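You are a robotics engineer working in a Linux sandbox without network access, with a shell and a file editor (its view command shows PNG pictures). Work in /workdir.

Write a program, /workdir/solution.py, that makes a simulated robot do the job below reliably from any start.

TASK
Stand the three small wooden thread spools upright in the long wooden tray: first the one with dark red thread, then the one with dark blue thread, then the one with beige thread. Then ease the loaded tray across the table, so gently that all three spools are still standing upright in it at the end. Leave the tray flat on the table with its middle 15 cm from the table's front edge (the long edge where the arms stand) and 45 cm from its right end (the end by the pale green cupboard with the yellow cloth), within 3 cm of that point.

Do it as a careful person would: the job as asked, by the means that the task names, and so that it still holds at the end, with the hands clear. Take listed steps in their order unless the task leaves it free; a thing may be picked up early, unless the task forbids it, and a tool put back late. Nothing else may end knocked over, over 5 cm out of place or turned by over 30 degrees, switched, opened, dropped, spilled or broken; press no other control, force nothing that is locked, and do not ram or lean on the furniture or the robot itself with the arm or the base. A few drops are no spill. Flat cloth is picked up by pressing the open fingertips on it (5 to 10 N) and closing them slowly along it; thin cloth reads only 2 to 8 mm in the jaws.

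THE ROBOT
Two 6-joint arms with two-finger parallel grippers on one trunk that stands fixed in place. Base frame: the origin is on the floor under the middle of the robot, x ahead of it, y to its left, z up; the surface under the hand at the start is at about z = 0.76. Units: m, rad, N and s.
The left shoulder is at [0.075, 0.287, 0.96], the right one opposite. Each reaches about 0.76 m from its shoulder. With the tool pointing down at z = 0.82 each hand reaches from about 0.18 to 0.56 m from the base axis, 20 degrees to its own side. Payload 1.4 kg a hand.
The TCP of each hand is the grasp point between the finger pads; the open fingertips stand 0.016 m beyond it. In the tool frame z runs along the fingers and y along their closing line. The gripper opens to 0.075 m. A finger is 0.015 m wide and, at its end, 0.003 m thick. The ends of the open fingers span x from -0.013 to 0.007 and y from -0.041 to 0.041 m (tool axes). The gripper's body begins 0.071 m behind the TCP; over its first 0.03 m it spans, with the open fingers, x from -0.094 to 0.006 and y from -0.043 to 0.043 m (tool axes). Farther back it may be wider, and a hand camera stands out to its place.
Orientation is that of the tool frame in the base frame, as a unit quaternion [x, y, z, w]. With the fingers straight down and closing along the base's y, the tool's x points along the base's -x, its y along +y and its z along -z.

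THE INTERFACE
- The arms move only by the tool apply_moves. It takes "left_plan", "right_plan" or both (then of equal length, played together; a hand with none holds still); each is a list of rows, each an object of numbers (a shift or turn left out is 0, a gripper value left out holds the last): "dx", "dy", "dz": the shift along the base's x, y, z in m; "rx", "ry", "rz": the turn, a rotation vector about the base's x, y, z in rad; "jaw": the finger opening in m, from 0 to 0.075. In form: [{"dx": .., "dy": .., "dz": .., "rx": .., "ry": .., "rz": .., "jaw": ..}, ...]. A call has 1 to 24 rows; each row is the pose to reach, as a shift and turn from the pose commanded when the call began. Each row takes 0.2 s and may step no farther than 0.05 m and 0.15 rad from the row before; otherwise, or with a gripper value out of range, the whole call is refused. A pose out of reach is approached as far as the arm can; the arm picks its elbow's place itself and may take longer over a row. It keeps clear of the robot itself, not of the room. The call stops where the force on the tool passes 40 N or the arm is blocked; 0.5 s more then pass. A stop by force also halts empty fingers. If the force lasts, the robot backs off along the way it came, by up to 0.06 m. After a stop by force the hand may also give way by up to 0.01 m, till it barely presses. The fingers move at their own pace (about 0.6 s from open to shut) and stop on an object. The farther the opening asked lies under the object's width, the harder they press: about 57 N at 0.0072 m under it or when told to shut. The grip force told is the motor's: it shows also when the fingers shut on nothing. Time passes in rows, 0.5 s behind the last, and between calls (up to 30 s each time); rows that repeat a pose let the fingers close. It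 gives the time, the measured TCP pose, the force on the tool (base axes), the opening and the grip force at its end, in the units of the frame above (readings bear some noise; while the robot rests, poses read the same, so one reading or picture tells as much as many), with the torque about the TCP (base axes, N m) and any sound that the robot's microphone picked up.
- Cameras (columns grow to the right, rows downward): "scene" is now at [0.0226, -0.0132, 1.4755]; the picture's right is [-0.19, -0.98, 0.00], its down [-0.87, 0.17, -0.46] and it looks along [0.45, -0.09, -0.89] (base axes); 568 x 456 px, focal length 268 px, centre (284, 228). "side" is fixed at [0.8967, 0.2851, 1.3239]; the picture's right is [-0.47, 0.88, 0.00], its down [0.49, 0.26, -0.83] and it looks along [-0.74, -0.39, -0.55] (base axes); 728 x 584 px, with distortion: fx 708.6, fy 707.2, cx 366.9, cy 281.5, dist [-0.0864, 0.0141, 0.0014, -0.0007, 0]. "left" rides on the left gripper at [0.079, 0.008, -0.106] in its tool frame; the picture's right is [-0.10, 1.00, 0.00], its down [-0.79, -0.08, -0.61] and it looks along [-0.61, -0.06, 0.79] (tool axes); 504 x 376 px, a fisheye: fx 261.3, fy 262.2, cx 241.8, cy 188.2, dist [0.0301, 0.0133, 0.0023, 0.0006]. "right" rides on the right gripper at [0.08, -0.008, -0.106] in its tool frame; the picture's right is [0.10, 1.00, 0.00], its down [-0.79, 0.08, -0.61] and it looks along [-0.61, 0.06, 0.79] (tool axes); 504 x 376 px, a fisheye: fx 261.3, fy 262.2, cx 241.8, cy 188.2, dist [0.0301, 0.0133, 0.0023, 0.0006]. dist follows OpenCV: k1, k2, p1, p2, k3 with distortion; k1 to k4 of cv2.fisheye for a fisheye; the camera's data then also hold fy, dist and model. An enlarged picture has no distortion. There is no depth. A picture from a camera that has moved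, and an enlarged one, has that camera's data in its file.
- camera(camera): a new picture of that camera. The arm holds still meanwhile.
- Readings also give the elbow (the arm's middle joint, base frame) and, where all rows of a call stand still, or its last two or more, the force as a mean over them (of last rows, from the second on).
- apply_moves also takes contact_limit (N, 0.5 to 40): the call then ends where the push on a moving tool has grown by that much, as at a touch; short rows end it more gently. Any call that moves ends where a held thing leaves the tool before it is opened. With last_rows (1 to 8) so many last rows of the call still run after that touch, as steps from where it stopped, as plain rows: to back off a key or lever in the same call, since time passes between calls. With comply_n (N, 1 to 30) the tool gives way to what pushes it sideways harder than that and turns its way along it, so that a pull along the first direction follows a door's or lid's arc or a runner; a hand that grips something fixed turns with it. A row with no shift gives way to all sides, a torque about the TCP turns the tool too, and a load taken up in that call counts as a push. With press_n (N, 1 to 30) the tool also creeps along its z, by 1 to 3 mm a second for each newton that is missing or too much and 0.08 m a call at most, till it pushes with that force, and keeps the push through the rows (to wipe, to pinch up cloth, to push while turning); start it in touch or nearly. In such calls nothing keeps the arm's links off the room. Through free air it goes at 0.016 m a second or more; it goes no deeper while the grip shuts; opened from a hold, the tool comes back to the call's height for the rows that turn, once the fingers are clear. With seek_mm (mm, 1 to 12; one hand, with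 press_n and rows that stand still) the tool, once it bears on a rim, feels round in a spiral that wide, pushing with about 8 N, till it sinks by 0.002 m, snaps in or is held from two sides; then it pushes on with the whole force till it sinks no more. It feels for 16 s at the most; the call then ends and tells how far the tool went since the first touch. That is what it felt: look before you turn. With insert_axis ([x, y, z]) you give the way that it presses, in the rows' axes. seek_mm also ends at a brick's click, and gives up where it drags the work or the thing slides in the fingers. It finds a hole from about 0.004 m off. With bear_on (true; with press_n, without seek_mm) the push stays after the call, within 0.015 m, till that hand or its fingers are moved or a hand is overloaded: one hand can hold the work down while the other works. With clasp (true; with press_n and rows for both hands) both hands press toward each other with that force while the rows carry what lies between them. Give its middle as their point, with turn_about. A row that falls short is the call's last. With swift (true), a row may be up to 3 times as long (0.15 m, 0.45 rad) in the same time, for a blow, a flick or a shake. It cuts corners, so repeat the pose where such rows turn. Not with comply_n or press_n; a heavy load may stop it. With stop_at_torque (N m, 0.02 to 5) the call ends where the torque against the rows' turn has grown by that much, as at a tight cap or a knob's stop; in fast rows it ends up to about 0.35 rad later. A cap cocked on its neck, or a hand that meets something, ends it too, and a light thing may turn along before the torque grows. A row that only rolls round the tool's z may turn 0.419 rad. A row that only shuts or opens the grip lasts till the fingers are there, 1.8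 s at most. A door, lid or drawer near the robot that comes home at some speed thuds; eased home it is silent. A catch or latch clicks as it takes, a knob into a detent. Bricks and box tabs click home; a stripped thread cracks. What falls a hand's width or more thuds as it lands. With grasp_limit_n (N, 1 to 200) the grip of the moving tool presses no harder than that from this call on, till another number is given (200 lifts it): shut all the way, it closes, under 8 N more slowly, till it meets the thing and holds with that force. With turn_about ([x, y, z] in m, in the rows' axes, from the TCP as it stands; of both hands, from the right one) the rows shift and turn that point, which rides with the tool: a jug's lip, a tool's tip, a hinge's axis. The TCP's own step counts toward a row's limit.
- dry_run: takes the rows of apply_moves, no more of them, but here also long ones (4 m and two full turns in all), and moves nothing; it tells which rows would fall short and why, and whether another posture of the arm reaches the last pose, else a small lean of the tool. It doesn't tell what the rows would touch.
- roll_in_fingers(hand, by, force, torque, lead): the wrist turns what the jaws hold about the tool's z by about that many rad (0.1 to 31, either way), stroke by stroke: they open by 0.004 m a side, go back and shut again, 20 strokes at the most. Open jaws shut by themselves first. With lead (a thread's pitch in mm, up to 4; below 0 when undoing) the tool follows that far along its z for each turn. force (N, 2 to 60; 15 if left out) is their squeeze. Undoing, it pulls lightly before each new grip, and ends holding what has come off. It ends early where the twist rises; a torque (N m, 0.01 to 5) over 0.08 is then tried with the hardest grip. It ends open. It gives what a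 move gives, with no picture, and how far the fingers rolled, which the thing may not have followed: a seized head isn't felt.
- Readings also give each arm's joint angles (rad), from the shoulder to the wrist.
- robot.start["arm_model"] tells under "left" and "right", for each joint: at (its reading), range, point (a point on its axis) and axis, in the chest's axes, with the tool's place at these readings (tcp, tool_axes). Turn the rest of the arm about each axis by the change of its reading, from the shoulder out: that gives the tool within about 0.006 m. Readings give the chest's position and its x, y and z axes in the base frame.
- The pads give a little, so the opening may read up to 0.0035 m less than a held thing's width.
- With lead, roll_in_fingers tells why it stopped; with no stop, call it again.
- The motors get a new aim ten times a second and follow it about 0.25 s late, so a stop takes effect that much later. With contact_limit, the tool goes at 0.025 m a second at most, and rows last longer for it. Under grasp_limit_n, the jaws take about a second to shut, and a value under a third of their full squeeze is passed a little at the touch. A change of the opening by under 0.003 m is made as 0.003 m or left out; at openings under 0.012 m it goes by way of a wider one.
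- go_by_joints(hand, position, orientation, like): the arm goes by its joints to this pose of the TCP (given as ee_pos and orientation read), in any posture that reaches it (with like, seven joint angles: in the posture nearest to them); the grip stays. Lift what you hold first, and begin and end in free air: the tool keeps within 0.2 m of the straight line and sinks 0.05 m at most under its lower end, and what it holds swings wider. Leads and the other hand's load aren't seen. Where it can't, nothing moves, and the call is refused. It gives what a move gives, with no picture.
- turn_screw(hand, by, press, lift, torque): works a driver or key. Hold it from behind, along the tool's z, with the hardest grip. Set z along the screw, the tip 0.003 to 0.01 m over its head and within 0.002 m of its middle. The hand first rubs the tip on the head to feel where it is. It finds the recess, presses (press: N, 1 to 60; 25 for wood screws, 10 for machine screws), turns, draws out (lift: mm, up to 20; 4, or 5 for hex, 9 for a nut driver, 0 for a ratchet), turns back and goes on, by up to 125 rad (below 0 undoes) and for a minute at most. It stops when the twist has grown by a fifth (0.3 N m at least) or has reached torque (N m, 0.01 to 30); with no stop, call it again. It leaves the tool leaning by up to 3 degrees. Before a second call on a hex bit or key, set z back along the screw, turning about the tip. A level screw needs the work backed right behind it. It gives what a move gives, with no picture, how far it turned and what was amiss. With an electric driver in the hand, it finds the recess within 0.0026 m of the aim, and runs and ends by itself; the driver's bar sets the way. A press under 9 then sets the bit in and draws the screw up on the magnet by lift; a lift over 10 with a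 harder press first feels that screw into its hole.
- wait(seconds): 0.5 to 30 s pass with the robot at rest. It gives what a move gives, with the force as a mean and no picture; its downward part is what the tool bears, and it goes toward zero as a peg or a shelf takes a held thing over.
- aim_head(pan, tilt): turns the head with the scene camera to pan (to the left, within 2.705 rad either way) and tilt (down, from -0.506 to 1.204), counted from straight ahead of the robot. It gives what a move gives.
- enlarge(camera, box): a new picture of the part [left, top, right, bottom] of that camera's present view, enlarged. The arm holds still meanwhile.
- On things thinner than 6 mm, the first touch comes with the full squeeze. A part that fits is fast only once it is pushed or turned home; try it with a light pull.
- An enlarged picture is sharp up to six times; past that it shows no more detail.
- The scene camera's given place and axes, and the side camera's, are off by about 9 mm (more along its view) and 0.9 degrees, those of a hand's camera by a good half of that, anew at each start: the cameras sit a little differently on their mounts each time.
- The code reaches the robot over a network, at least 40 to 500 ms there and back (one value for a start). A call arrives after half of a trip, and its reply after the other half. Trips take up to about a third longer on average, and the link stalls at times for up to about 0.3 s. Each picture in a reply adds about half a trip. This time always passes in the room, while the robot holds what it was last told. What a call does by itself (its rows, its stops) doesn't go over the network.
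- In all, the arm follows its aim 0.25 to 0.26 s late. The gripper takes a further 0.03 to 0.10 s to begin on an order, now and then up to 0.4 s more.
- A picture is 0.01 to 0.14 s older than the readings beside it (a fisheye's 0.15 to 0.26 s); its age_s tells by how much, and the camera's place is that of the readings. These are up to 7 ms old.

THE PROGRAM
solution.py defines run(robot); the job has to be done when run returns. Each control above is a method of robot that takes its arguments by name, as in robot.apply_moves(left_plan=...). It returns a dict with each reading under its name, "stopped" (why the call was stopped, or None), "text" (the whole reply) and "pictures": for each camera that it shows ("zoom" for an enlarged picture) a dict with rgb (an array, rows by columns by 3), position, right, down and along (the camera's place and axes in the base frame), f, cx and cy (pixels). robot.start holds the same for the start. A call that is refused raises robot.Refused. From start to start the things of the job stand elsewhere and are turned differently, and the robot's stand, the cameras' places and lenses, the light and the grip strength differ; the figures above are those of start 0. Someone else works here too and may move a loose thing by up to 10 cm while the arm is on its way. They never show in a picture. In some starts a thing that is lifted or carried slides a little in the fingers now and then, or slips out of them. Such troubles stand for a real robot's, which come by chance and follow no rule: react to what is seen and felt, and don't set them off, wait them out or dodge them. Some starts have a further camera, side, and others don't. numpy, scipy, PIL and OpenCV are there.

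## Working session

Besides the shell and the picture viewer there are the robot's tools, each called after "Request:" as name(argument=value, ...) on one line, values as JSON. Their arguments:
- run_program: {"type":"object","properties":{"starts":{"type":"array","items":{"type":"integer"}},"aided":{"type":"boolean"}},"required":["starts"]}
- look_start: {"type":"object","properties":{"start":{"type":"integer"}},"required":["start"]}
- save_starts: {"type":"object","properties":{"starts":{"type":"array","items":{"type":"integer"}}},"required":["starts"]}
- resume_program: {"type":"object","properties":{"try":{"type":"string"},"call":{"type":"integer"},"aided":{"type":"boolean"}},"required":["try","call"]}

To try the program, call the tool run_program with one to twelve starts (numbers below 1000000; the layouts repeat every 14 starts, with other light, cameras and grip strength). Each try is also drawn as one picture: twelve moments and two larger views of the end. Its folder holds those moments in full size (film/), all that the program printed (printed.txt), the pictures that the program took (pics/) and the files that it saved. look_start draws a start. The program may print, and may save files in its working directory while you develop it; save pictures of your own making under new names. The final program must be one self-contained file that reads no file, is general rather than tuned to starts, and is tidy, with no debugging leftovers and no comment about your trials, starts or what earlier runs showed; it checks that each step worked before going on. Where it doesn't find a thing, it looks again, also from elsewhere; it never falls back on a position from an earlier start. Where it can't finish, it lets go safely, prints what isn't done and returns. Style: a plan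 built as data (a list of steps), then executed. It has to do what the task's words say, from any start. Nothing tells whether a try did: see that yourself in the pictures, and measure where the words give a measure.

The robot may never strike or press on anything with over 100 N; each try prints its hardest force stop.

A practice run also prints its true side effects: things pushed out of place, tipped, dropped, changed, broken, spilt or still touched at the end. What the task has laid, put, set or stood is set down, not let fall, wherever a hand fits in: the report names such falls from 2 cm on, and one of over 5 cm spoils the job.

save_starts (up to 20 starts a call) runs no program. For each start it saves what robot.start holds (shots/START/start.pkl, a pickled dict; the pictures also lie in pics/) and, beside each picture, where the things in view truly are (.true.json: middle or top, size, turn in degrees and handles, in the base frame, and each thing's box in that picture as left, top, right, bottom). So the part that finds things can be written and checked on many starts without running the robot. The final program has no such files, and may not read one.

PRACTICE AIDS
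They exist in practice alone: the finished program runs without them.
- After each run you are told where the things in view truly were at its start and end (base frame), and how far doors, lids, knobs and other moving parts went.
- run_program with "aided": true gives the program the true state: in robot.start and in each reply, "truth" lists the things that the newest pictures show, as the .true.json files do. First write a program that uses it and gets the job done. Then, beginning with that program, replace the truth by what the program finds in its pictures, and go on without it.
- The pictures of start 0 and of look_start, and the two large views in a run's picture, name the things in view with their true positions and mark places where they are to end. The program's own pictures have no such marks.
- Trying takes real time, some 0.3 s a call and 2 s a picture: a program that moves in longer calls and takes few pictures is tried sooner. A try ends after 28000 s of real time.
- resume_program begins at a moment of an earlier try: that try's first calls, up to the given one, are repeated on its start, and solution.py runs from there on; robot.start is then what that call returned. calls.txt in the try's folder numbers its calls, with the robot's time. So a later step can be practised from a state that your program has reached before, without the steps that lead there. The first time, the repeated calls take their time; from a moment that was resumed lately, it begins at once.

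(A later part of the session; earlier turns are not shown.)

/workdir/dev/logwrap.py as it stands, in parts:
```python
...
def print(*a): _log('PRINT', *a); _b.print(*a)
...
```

Request:
run_program(starts=[100,101,102,103,104,105,106,107,108,109,110,111])

```text
start 100: the program ran to its end; ended at 275 s after 158 calls; force stops 0; side effects: none; picture: runs/018_start100/film.png
truly, at the start (base frame, m): wooden thread spool middle [0.323, 0.188, 0.78], turned 76.0 degrees; work tray top [0.436, 0.096, 0.764], turned -90.0 degrees; wooden thread spool middle [0.319, 0.072, 0.78], turned -39.0 degrees; wooden thread spool middle [0.401, -0.132, 0.78], turned -91.0 degrees; wooden work tray middle [0.436, 0.096, 0.767], turned -90.0 degrees; craft table front strip top [0.4, 0.3, 0.76], turned -90.0 degrees; flat glue brush middle [0.608, -0.035, 0.764], turned 73.0 degrees; navy backing disc middle [0.612, 0.159, 0.761], turned -90.0 degrees; heat tool switch middle [0.63, -0.305, 0.814], slid to 0.0 (shut 0.0, open 0.01); felt-faced presser middle [0.68, -0.085, 0.792], turned -90.0 degrees; craft heat tool middle [0.63, -0.281, 0.786], turned -90.0 degrees; ochre-inked charm middle [0.611, 0.297, 0.764], turned -52.0 degrees; ink-stained scrap paper middle [0.653, 0.215, 0.76], its own corners [[0.58, 0.298, 0.76], [0.58, 0.132, 0.763], [0.725, 0.132, 0.76], [0.726, 0.298, 0.763]], 100% lying open; lid middle [0.725, -0.005, 0.83], turned -90.0 degrees
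truly, at the end (base frame, m): wooden thread spool middle [0.425, 0.023, 0.784], turned 83.0 degrees; work tray top [0.424, -0.055, 0.764], turned -90.0 degrees; wooden thread spool middle [0.426, -0.059, 0.784], turned -25.0 degrees; wooden thread spool middle [0.426, -0.127, 0.784], turned -67.0 degrees; wooden work tray middle [0.424, -0.055, 0.767], turned -90.0 degrees; craft table front strip top [0.4, 0.3, 0.76], turned -90.0 degrees
truly, parts that move: heat tool switch slides from 0 (shut) to 10 (open) mm: 0 at the start, 0 to 0 on the way, 0 at the end
Stand(thread='beige', slot=-0.075): the spool is not where it was; looking again
Done: the spools stand in the tray, and the tray is in its place.

start 101: the program ran to its end; ended at 231 s after 147 calls; force stops 0; side effects: none; picture: runs/018_start101/film.png
truly, at the start (base frame, m): wooden thread spool middle [0.387, 0.186, 0.78], turned -170.0 degrees; work tray top [0.549, 0.027, 0.764], turned -90.0 degrees; wooden thread spool middle [0.395, 0.071, 0.78], turned -143.0 degrees; wooden thread spool middle [0.336, -0.149, 0.78], turned 81.0 degrees; wooden work tray middle [0.549, 0.027, 0.767], turned -90.0 degrees; craft table front strip top [0.45, 0.25, 0.76], turned -90.0 degrees; ochre-inked charm middle [0.661, 0.247, 0.764], turned -52.0 degrees; navy backing disc middle [0.662, 0.109, 0.761], turned -90.0 degrees; ink-stained scrap paper middle [0.703, 0.165, 0.76], its own corners [[0.63, 0.248, 0.76], [0.629, 0.082, 0.763], [0.775, 0.082, 0.76], [0.776, 0.247, 0.763]], 100% lying open; flat glue brush middle [0.658, -0.085, 0.764], turned 73.0 degrees; finished flower charm middle [0.743, 0.321, 0.764], turned -62.0 degrees
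truly, at the end (base frame, m): wooden thread spool middle [0.481, -0.025, 0.784], turned -178.0 degrees; work tray top [0.474, -0.099, 0.764], turned -91.0 degrees; wooden thread spool middle [0.479, -0.101, 0.784], turned -115.0 degrees; wooden thread spool middle [0.477, -0.172, 0.784], turned 76.0 degrees; wooden work tray middle [0.474, -0.099, 0.767], turned -91.0 degrees; craft table front strip top [0.45, 0.25, 0.76], turned -90.0 degrees
truly, parts that move: heat tool switch slides from 0 (shut) to 10 (open) mm: 0 at the start, 0 to 0 on the way, 0 at the end
Done: the spools stand in the tray, and the tray is in its place.

start 102: the program ran to its end; ended at 243 s after 145 calls; force stops 0; side effects: none; picture: runs/018_start102/film.png
truly, at the start (base frame, m): wooden thread spool middle [0.401, 0.203, 0.78], turned 73.0 degrees; work tray top [0.528, 0.058, 0.764], turned -90.0 degrees; wooden thread spool middle [0.419, 0.087, 0.78], turned -61.0 degrees; wooden thread spool middle [0.374, -0.055, 0.78], turned 33.0 degrees; wooden work tray middle [0.528, 0.058, 0.767], turned -90.0 degrees; craft table front strip top [0.45, 0.3, 0.76], turned -90.0 degrees; flat glue brush middle [0.658, -0.035, 0.764], turned 73.0 degrees; navy backing disc middle [0.662, 0.16, 0.761], turned -90.0 degrees; heat tool switch middle [0.68, -0.305, 0.814], slid to 0.0 (shut 0.0, open 0.01); felt-faced presser middle [0.73, -0.085, 0.792], turned -90.0 degrees; ochre-inked charm middle [0.661, 0.297, 0.764], turned -52.0 degrees; craft heat tool middle [0.68, -0.28, 0.786], turned -90.0 degrees
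truly, at the end (base frame, m): wooden thread spool middle [0.478, 0.028, 0.784], turned 65.0 degrees; work tray top [0.472, -0.045, 0.764], turned -91.0 degrees; wooden thread spool middle [0.475, -0.045, 0.784], turned -63.0 degrees; wooden thread spool middle [0.475, -0.119, 0.784], turned 16.0 degrees; wooden work tray middle [0.472, -0.045, 0.767], turned -91.0 degrees; craft table front strip top [0.45, 0.3, 0.76], turned -90.0 degrees
truly, parts that move: heat tool switch slides from 0 (shut) to 10 (open) mm: 0 at the start, 0 to 0 on the way, 0 at the end
Stand(thread='beige', slot=-0.075): the spool is not where it was; looking again
Done: the spools stand in the tray, and the tray is in its place.

start 103: the program ran to its end; ended at 205 s after 146 calls; force stops 0; side effects: none; picture: runs/018_start103/film.png
truly, at the start (base frame, m): wooden thread spool middle [0.302, 0.109, 0.78], turned 1.0 degrees; work tray top [0.483, 0.059, 0.764], turned -90.0 degrees; wooden thread spool middle [0.352, -0.021, 0.78], turned 16.0 degrees; wooden thread spool middle [0.381, -0.152, 0.78], turned 156.0 degrees; wooden work tray middle [0.483, 0.059, 0.767], turned -90.0 degrees; craft table front strip top [0.4, 0.25, 0.76], turned -90.0 degrees; flat glue brush middle [0.608, -0.085, 0.764], turned 73.0 degrees; navy backing disc middle [0.612, 0.109, 0.761], turned -90.0 degrees; heat tool switch middle [0.63, -0.355, 0.814], slid to 0.0 (shut 0.0, open 0.01); craft heat tool middle [0.63, -0.331, 0.786], turned -90.0 degrees; felt-faced presser middle [0.68, -0.135, 0.792], turned -90.0 degrees; ochre-inked charm middle [0.611, 0.247, 0.764], turned -52.0 degrees; ink-stained scrap paper middle [0.653, 0.165, 0.76], its own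 corners [[0.58, 0.248, 0.76], [0.579, 0.082, 0.763], [0.725, 0.082, 0.76], [0.726, 0.248, 0.763]], 100% lying open; lid middle [0.725, -0.055, 0.83], turned -90.0 degrees; rose pendant middle [0.719, -0.22, 0.761], turned -82.0 degrees; decoupage glue jar middle [0.725, -0.055, 0.796], turned -90.0 degrees
truly, at the end (base frame, m): wooden thread spool middle [0.434, -0.015, 0.784], turned 15.0 degrees; work tray top [0.421, -0.098, 0.764], turned -90.0 degrees; wooden thread spool middle [0.424, -0.1, 0.784], turned 35.0 degrees; wooden thread spool middle [0.423, -0.172, 0.784], turned 169.0 degrees; wooden work tray middle [0.421, -0.098, 0.767], turned -90.0 degrees; craft table front strip top [0.4, 0.25, 0.76], turned -90.0 degrees
truly, parts that move: heat tool switch slides from 0 (shut) to 10 (open) mm: 0 at the start, 0 to 0 on the way, 0 at the end
Done: the spools stand in the tray, and the tray is in its place.

start 104: the program ran to its end; ended at 179 s after 140 calls; force stops 0; side effects: none; picture: runs/018_start104/film.png
truly, at the start (base frame, m): wooden thread spool middle [0.318, 0.084, 0.78], turned -112.0 degrees; work tray top [0.426, -0.013, 0.764], turned -90.0 degrees; wooden thread spool middle [0.332, -0.023, 0.78], turned -31.0 degrees; wooden thread spool middle [0.309, -0.151, 0.78], turned 34.0 degrees; wooden work tray middle [0.426, -0.013, 0.767], turned -90.0 degrees; craft table front strip top [0.4, 0.25, 0.76], turned -90.0 degrees; navy backing disc middle [0.612, 0.109, 0.761], turned -90.0 degrees; ochre-inked charm middle [0.611, 0.247, 0.764], turned -52.0 degrees; flat glue brush middle [0.608, -0.085, 0.764], turned 73.0 degrees; ink-stained scrap paper middle [0.653, 0.165, 0.76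], its own corners [[0.58, 0.248, 0.76], [0.579, 0.082, 0.763], [0.725, 0.082, 0.76], [0.726, 0.248, 0.763]], 100% lying open; heat tool switch middle [0.63, -0.355, 0.814], slid to 0.0 (shut 0.0, open 0.01); lid middle [0.725, -0.055, 0.83], turned -90.0 degrees
truly, at the end (base frame, m): wooden thread spool middle [0.426, -0.021, 0.784], turned -109.0 degrees; work tray top [0.42, -0.097, 0.764], turned -91.0 degrees; wooden thread spool middle [0.425, -0.096, 0.784], turned 5.0 degrees; wooden thread spool middle [0.415, -0.176, 0.784], turned 30.0 degrees; wooden work tray middle [0.42, -0.097, 0.767], turned -91.0 degrees; craft table front strip top [0.4, 0.25, 0.76], turned -90.0 degrees
truly, parts that move: heat tool switch slides from 0 (shut) to 10 (open) mm: 0 at the start, 0 to 0 on the way, 0 at the end
Done: the spools stand in the tray, and the tray is in its place.

start 105: the program ran to its end; ended at 268 s after 158 calls; force stops 0; side effects: none; picture: runs/018_start105/film.png
truly, at the start (base frame, m): wooden thread spool middle [0.317, 0.289, 0.78], turned 35.0 degrees; work tray top [0.495, 0.135, 0.764], turned -90.0 degrees; wooden thread spool middle [0.328, 0.16, 0.78], turned 24.0 degrees; wooden thread spool middle [0.299, 0.016, 0.78], turned 128.0 degrees; wooden work tray middle [0.495, 0.135, 0.767], turned -90.0 degrees; craft table front strip top [0.4, 0.3, 0.76], turned -90.0 degrees; flat glue brush middle [0.608, -0.035, 0.764], turned 73.0 degrees; ochre-inked charm middle [0.611, 0.297, 0.764], turned -52.0 degrees; navy backing disc middle [0.612, 0.159, 0.761], turned -90.0 degrees; felt-faced presser middle [0.68, -0.085, 0.792], turned -90.0 degrees; ink-stained scrap paper middle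 [0.653, 0.215, 0.76], its own corners [[0.58, 0.298, 0.76], [0.58, 0.132, 0.763], [0.725, 0.132, 0.76], [0.726, 0.298, 0.763]], 100% lying open
truly, at the end (base frame, m): wooden thread spool middle [0.427, 0.021, 0.784], turned 42.0 degrees; work tray top [0.422, -0.052, 0.764], turned -90.0 degrees; wooden thread spool middle [0.425, -0.051, 0.784], turned 10.0 degrees; wooden thread spool middle [0.426, -0.129, 0.784], turned 149.0 degrees; wooden work tray middle [0.422, -0.052, 0.767], turned -90.0 degrees; craft table front strip top [0.4, 0.3, 0.76], turned -90.0 degrees
truly, parts that move: punch drawer slides from 0 (shut) to 135 (open) mm: 0 at the start, 0 to 0 on the way, 0 at the end; heat tool switch slides from 0 (shut) to 10 (open) mm: 0 at the start, 0 to 0 on the way, 0 at the end
Stand(thread='beige', slot=-0.075): the spool is not where it was; looking again
Done: the spools stand in the tray, and the tray is in its place.

start 106: the program ran to its end; ended at 206 s after 145 calls; force stops 0; side effects: none; picture: runs/018_start106/film.png
truly, at the start (base frame, m): wooden thread spool middle [0.297, 0.216, 0.78], turned -106.0 degrees; work tray top [0.474, 0.08, 0.764], turned -90.0 degrees; wooden thread spool middle [0.372, 0.107, 0.78], turned 70.0 degrees; wooden thread spool middle [0.337, 0.044, 0.78], turned -137.0 degrees; wooden work tray middle [0.474, 0.08, 0.767], turned -90.0 degrees; craft table front strip top [0.4, 0.25, 0.76], turned -90.0 degrees; ochre-inked charm middle [0.611, 0.247, 0.764], turned -52.0 degrees; flat glue brush middle [0.608, -0.085, 0.764], turned 73.0 degrees; navy backing disc middle [0.612, 0.11, 0.761], turned -90.0 degrees; ink-stained scrap paper middle [0.653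, 0.165, 0.76], its own corners [[0.58, 0.248, 0.76], [0.579, 0.082, 0.763], [0.725, 0.082, 0.76], [0.726, 0.248, 0.763]], 100% lying open; finished flower charm middle [0.693, 0.321, 0.764], turned -62.0 degrees; felt-faced presser middle [0.68, -0.135, 0.792], turned -90.0 degrees; heat tool switch middle [0.63, -0.355, 0.814], slid to 0.0 (shut 0.0, open 0.01); lid middle [0.725, -0.055, 0.83], turned -90.0 degrees; craft heat tool middle [0.63, -0.33, 0.786], turned -90.0 degrees; decoupage glue jar middle [0.725, -0.055, 0.796], turned -90.0 degrees
truly, at the end (base frame, m): wooden thread spool middle [0.427, -0.02, 0.784], turned -89.0 degrees; work tray top [0.424, -0.097, 0.764], turned -90.0 degrees; wooden thread spool middle [0.427, -0.095, 0.784], turned 80.0 degrees; wooden thread spool middle [0.429, -0.167, 0.784], turned -136.0 degrees; wooden work tray middle [0.424, -0.097, 0.767], turned -90.0 degrees; craft table front strip top [0.4, 0.25, 0.76], turned -90.0 degrees
truly, parts that move: heat tool switch slides from 0 (shut) to 10 (open) mm: 0 at the start, 0 to 0 on the way, 0 at the end
Done: the spools stand in the tray, and the tray is in its place.

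start 107: the program ran to its end; ended at 184 s after 142 calls; force stops 0; side effects: none; picture: runs/018_start107/film.png
truly, at the start (base frame, m): wooden thread spool middle [0.322, 0.127, 0.78], turned 20.0 degrees; work tray top [0.508, -0.05, 0.764], turned -90.0 degrees; wooden thread spool middle [0.34, 0.002, 0.78], turned 10.0 degrees; wooden thread spool middle [0.312, -0.182, 0.78], turned 158.0 degrees; wooden work tray middle [0.508, -0.05, 0.767], turned -90.0 degrees; craft table front strip top [0.4, 0.2, 0.76], turned -90.0 degrees; flat glue brush middle [0.608, -0.135, 0.764], turned 73.0 degrees; ochre-inked charm middle [0.611, 0.197, 0.764], turned -52.0 degrees; navy backing disc middle [0.612, 0.059, 0.761], turned -90.0 degrees; heat tool switch middle [0.63, -0.405, 0.814], slid to 0.0 (shut 0.0, open 0.01); felt-faced presser middle [0.68, -0.185, 0.792], turned -90.0 degrees; ink-stained scrap paper middle [0.653, 0.115, 0.76], its own corners [[0.58, 0.198, 0.76], [0.579, 0.032, 0.763], [0.725, 0.032, 0.76], [0.726, 0.198, 0.763]], 100% lying open; craft heat tool middle [0.63, -0.381, 0.786], turned -90.0 degrees; lid middle [0.725, -0.105, 0.83], turned -90.0 degrees; rose pendant middle [0.719, -0.27, 0.761], turned -82.0 degrees; decoupage glue jar middle [0.725, -0.105, 0.796], turned -90.0 degrees
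truly, at the end (base frame, m): wooden thread spool middle [0.429, -0.067, 0.784], turned 18.0 degrees; work tray top [0.428, -0.145, 0.764], turned -91.0 degrees; wooden thread spool middle [0.43, -0.145, 0.784], turned -32.0 degrees; wooden thread spool middle [0.43, -0.225, 0.784], turned 136.0 degrees; wooden work tray middle [0.428, -0.145, 0.767], turned -91.0 degrees; craft table front strip top [0.4, 0.2, 0.76], turned -90.0 degrees
truly, parts that move: heat tool switch slides from 0 (shut) to 10 (open) mm: 0 at the start, 0 to 0 on the way, 0 at the end
Done: the spools stand in the tray, and the tray is in its place.

start 108: the program ran to its end; ended at 209 s after 144 calls; force stops 0; side effects: none; picture: runs/018_start108/film.png
truly, at the start (base frame, m): wooden thread spool middle [0.448, 0.196, 0.78], turned 69.0 degrees; work tray top [0.579, 0.106, 0.764], turned -90.0 degrees; wooden thread spool middle [0.475, 0.085, 0.78], turned -156.0 degrees; wooden thread spool middle [0.415, -0.116, 0.78], turned 94.0 degrees; wooden work tray middle [0.579, 0.106, 0.767], turned -90.0 degrees; craft table front strip top [0.5, 0.3, 0.76], turned -90.0 degrees; flat glue brush middle [0.708, -0.035, 0.764], turned 73.0 degrees
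truly, at the end (base frame, m): wooden thread spool middle [0.537, 0.03, 0.784], turned 67.0 degrees; work tray top [0.527, -0.052, 0.764], turned -90.0 degrees; wooden thread spool middle [0.533, -0.052, 0.784], turned -149.0 degrees; wooden thread spool middle [0.531, -0.127, 0.784], turned 134.0 degrees; wooden work tray middle [0.527, -0.052, 0.767], turned -90.0 degrees; craft table front strip top [0.5, 0.3, 0.76], turned -90.0 degrees
truly, parts that move: heat tool switch slides from 0 (shut) to 10 (open) mm: 0 at the start, 0 to 0 on the way, 0 at the end
Done: the spools stand in the tray, and the tray is in its place.

start 109: the program ran to its end; ended at 201 s after 141 calls; force stops 0; side effects: none; picture: runs/018_start109/film.png
truly, at the start (base frame, m): wooden thread spool middle [0.443, 0.229, 0.78], turned -118.0 degrees; work tray top [0.542, 0.081, 0.764], turned -90.0 degrees; wooden thread spool middle [0.401, 0.038, 0.78], turned 106.0 degrees; wooden thread spool middle [0.384, -0.032, 0.78], turned -95.0 degrees; wooden work tray middle [0.542, 0.081, 0.767], turned -90.0 degrees; craft table front strip top [0.5, 0.25, 0.76], turned -90.0 degrees; flat glue brush middle [0.708, -0.085, 0.764], turned 73.0 degrees
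truly, at the end (base frame, m): wooden thread spool middle [0.523, -0.023, 0.784], turned -126.0 degrees; work tray top [0.522, -0.099, 0.764], turned -90.0 degrees; wooden thread spool middle [0.527, -0.095, 0.784], turned 157.0 degrees; wooden thread spool middle [0.53, -0.174, 0.784], turned -63.0 degrees; wooden work tray middle [0.522, -0.099, 0.767], turned -90.0 degrees; craft table front strip top [0.5, 0.25, 0.76], turned -90.0 degrees
truly, parts that move: heat tool switch slides from 0 (shut) to 10 (open) mm: 0 at the start, 0 to 0 on the way, 0 at the end
Done: the spools stand in the tray, and the tray is in its place.

start 110: the program ran to its end; ended at 196 s after 149 calls; force stops 0; side effects: none; picture: runs/018_start110/film.png
truly, at the start (base frame, m): wooden thread spool middle [0.326, 0.16, 0.78], turned -157.0 degrees; work tray top [0.504, 0.062, 0.764], turned -90.0 degrees; wooden thread spool middle [0.362, -0.028, 0.78], turned 89.0 degrees; wooden thread spool middle [0.404, -0.156, 0.78], turned 62.0 degrees; wooden work tray middle [0.504, 0.062, 0.767], turned -90.0 degrees; craft table front strip top [0.4, 0.25, 0.76], turned -90.0 degrees; flat glue brush middle [0.608, -0.085, 0.764], turned 73.0 degrees; navy backing disc middle [0.612, 0.109, 0.761], turned -90.0 degrees; heat tool switch middle [0.63, -0.355, 0.814], slid to 0.0 (shut 0.0, open 0.01); craft heat tool middle [0.63, -0.331, 0.786], turned -90.0 degrees; felt-faced presser middle [0.68, -0.135, 0.792], turned -90.0 degrees; ochre-inked charm middle [0.611, 0.247, 0.764], turned -52.0 degrees; ink-stained scrap paper middle [0.653, 0.165, 0.76], its own corners [[0.58, 0.248, 0.76], [0.579, 0.082, 0.763], [0.725, 0.082, 0.76], [0.726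, 0.248, 0.763]], 100% lying open; lid middle [0.725, -0.055, 0.83], turned -90.0 degrees; rose pendant middle [0.719, -0.22, 0.761], turned -82.0 degrees; decoupage glue jar middle [0.725, -0.055, 0.796], turned -90.0 degrees
truly, at the end (base frame, m): wooden thread spool middle [0.428, -0.026, 0.784], turned -148.0 degrees; work tray top [0.424, -0.105, 0.764], turned -91.0 degrees; wooden thread spool middle [0.427, -0.105, 0.784], turned 87.0 degrees; wooden thread spool middle [0.423, -0.178, 0.784], turned 73.0 degrees; wooden work tray middle [0.424, -0.105, 0.767], turned -91.0 degrees; craft table front strip top [0.4, 0.25, 0.76], turned -90.0 degrees
truly, parts that move: heat tool switch slides from 0 (shut) to 10 (open) mm: 0 at the start, 0 to 0 on the way, 0 at the end
Done: the spools stand in the tray, and the tray is in its place.

start 111: the program ran to its end; ended at 207 s after 148 calls; force stops 0; side effects: none; picture: runs/018_start111/film.png
truly, at the start (base frame, m): wooden thread spool middle [0.415, 0.251, 0.78], turned -98.0 degrees; work tray top [0.506, 0.146, 0.764], turned -90.0 degrees; wooden thread spool middle [0.407, 0.107, 0.78], turned 84.0 degrees; wooden thread spool middle [0.406, 0.051, 0.78], turned 29.0 degrees; wooden work tray middle [0.506, 0.146, 0.767], turned -90.0 degrees; craft table front strip top [0.45, 0.3, 0.76], turned -90.0 degrees; ochre-inked charm middle [0.661, 0.297, 0.764], turned -52.0 degrees; navy backing disc middle [0.662, 0.159, 0.761], turned -90.0 degrees; flat glue brush middle [0.658, -0.035, 0.764], turned 73.0 degrees; ink-stained scrap paper middle [0.703, 0.215, 0.76], its own corners [[0.63, 0.298, 0.76], [0.63, 0.132, 0.763], [0.775, 0.132, 0.76],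 [0.776, 0.297, 0.763]], 100% lying open; felt-faced presser middle [0.73, -0.085, 0.792], turned -90.0 degrees; heat tool switch middle [0.68, -0.305, 0.814], slid to 0.0 (shut 0.0, open 0.01); craft heat tool middle [0.68, -0.281, 0.786], turned -90.0 degrees
truly, at the end (base frame, m): wooden thread spool middle [0.468, 0.023, 0.784], turned -111.0 degrees; work tray top [0.47, -0.049, 0.764], turned -90.0 degrees; wooden thread spool middle [0.471, -0.047, 0.784], turned 22.0 degrees; wooden thread spool middle [0.473, -0.127, 0.784], turned 21.0 degrees; wooden work tray middle [0.47, -0.049, 0.767], turned -90.0 degrees; craft table front strip top [0.45, 0.3, 0.76], turned -90.0 degrees
truly, parts that move: heat tool switch slides from 0 (shut) to 10 (open) mm: 0 at the start, 0 to 0 on the way, 0 at the end; punch drawer slides from 0 (shut) to 135 (open) mm: 0 at the start, 0 to 0 on the way, 0 at the end
Stand(thread='dark red', slot=0.075): the spool is not where it was; looking again
Done: the spools stand in the tray, and the tray is in its place.
```

```bash
cd /workdir; python - <<'E'
import numpy as np
R={100:((.424,-.055),(.4,.3)),101:((.474,-.099),(.45,.25)),102:((.472,-.045),(.45,.3)),103:((.421,-.098),(.4,.25)),104:((.42,-.097),(.4,.25)),105:((.422,-.052),(.4,.3)),106:((.424,-.097),(.4,.25)),107:((.428,-.145),(.4,.2)),108:((.527,-.052),(.5,.3)),109:((.522,-.099),(.5,.25)),110:((.424,-.105),(.4,.25)),111:((.47,-.049),(.45,.3))}
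print({k:round(1000*np.linalg.norm(np.subtract(t,np.add(s,[.02,-.35]))),1) for k,(t,s) in R.items()})
E
for s in 100 102 105 111; do echo $s; ls runs/018_start$s/pics | grep zoom | grep png | tr '\n' ' '; echo; done
python - <<'E'
import glob,cv2,numpy as np
rows=[]
for s in (100,102,105,111):
    f=sorted(glob.glob(f'/workdir/runs/018_start{s}/pics/*zoom*.png'))
    f=f[:5]+f[-1:]
    rows.append(np.hstack([cv2.resize(cv2.imread(x),(284,228),interpolation=cv2.INTER_AREA) for x in f]))
cv2.imwrite('/tmp/z.png',np.vstack(rows))
E
```

```text
{100: np.float64(6.4), 101: np.float64(4.1), 102: np.float64(5.4), 103: np.float64(2.2), 104: np.float64(3.0), 105: np.float64(2.8), 106: np.float64(5.0), 107: np.float64(9.4), 108: np.float64(7.3), 109: np.float64(2.2), 110: np.float64(6.4), 111: np.float64(1.0)}
100
007_zoom.png 055_zoom.png 104_zoom.png 117_zoom.png 158_zoom.png 177_zoom.png 189_zoom.png 
102
006_zoom.png 050_zoom.png 092_zoom.png 103_zoom.png 146_zoom.png 163_zoom.png 174_zoom.png 
105
007_zoom.png 053_zoom.png 097_zoom.png 108_zoom.png 151_zoom.png 174_zoom.png 177_zoom.png 188_zoom.png 
111
006_zoom.png 017_zoom.png 060_zoom.png 103_zoom.png 145_zoom.png 164_zoom.png 176_zoom.png 
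```

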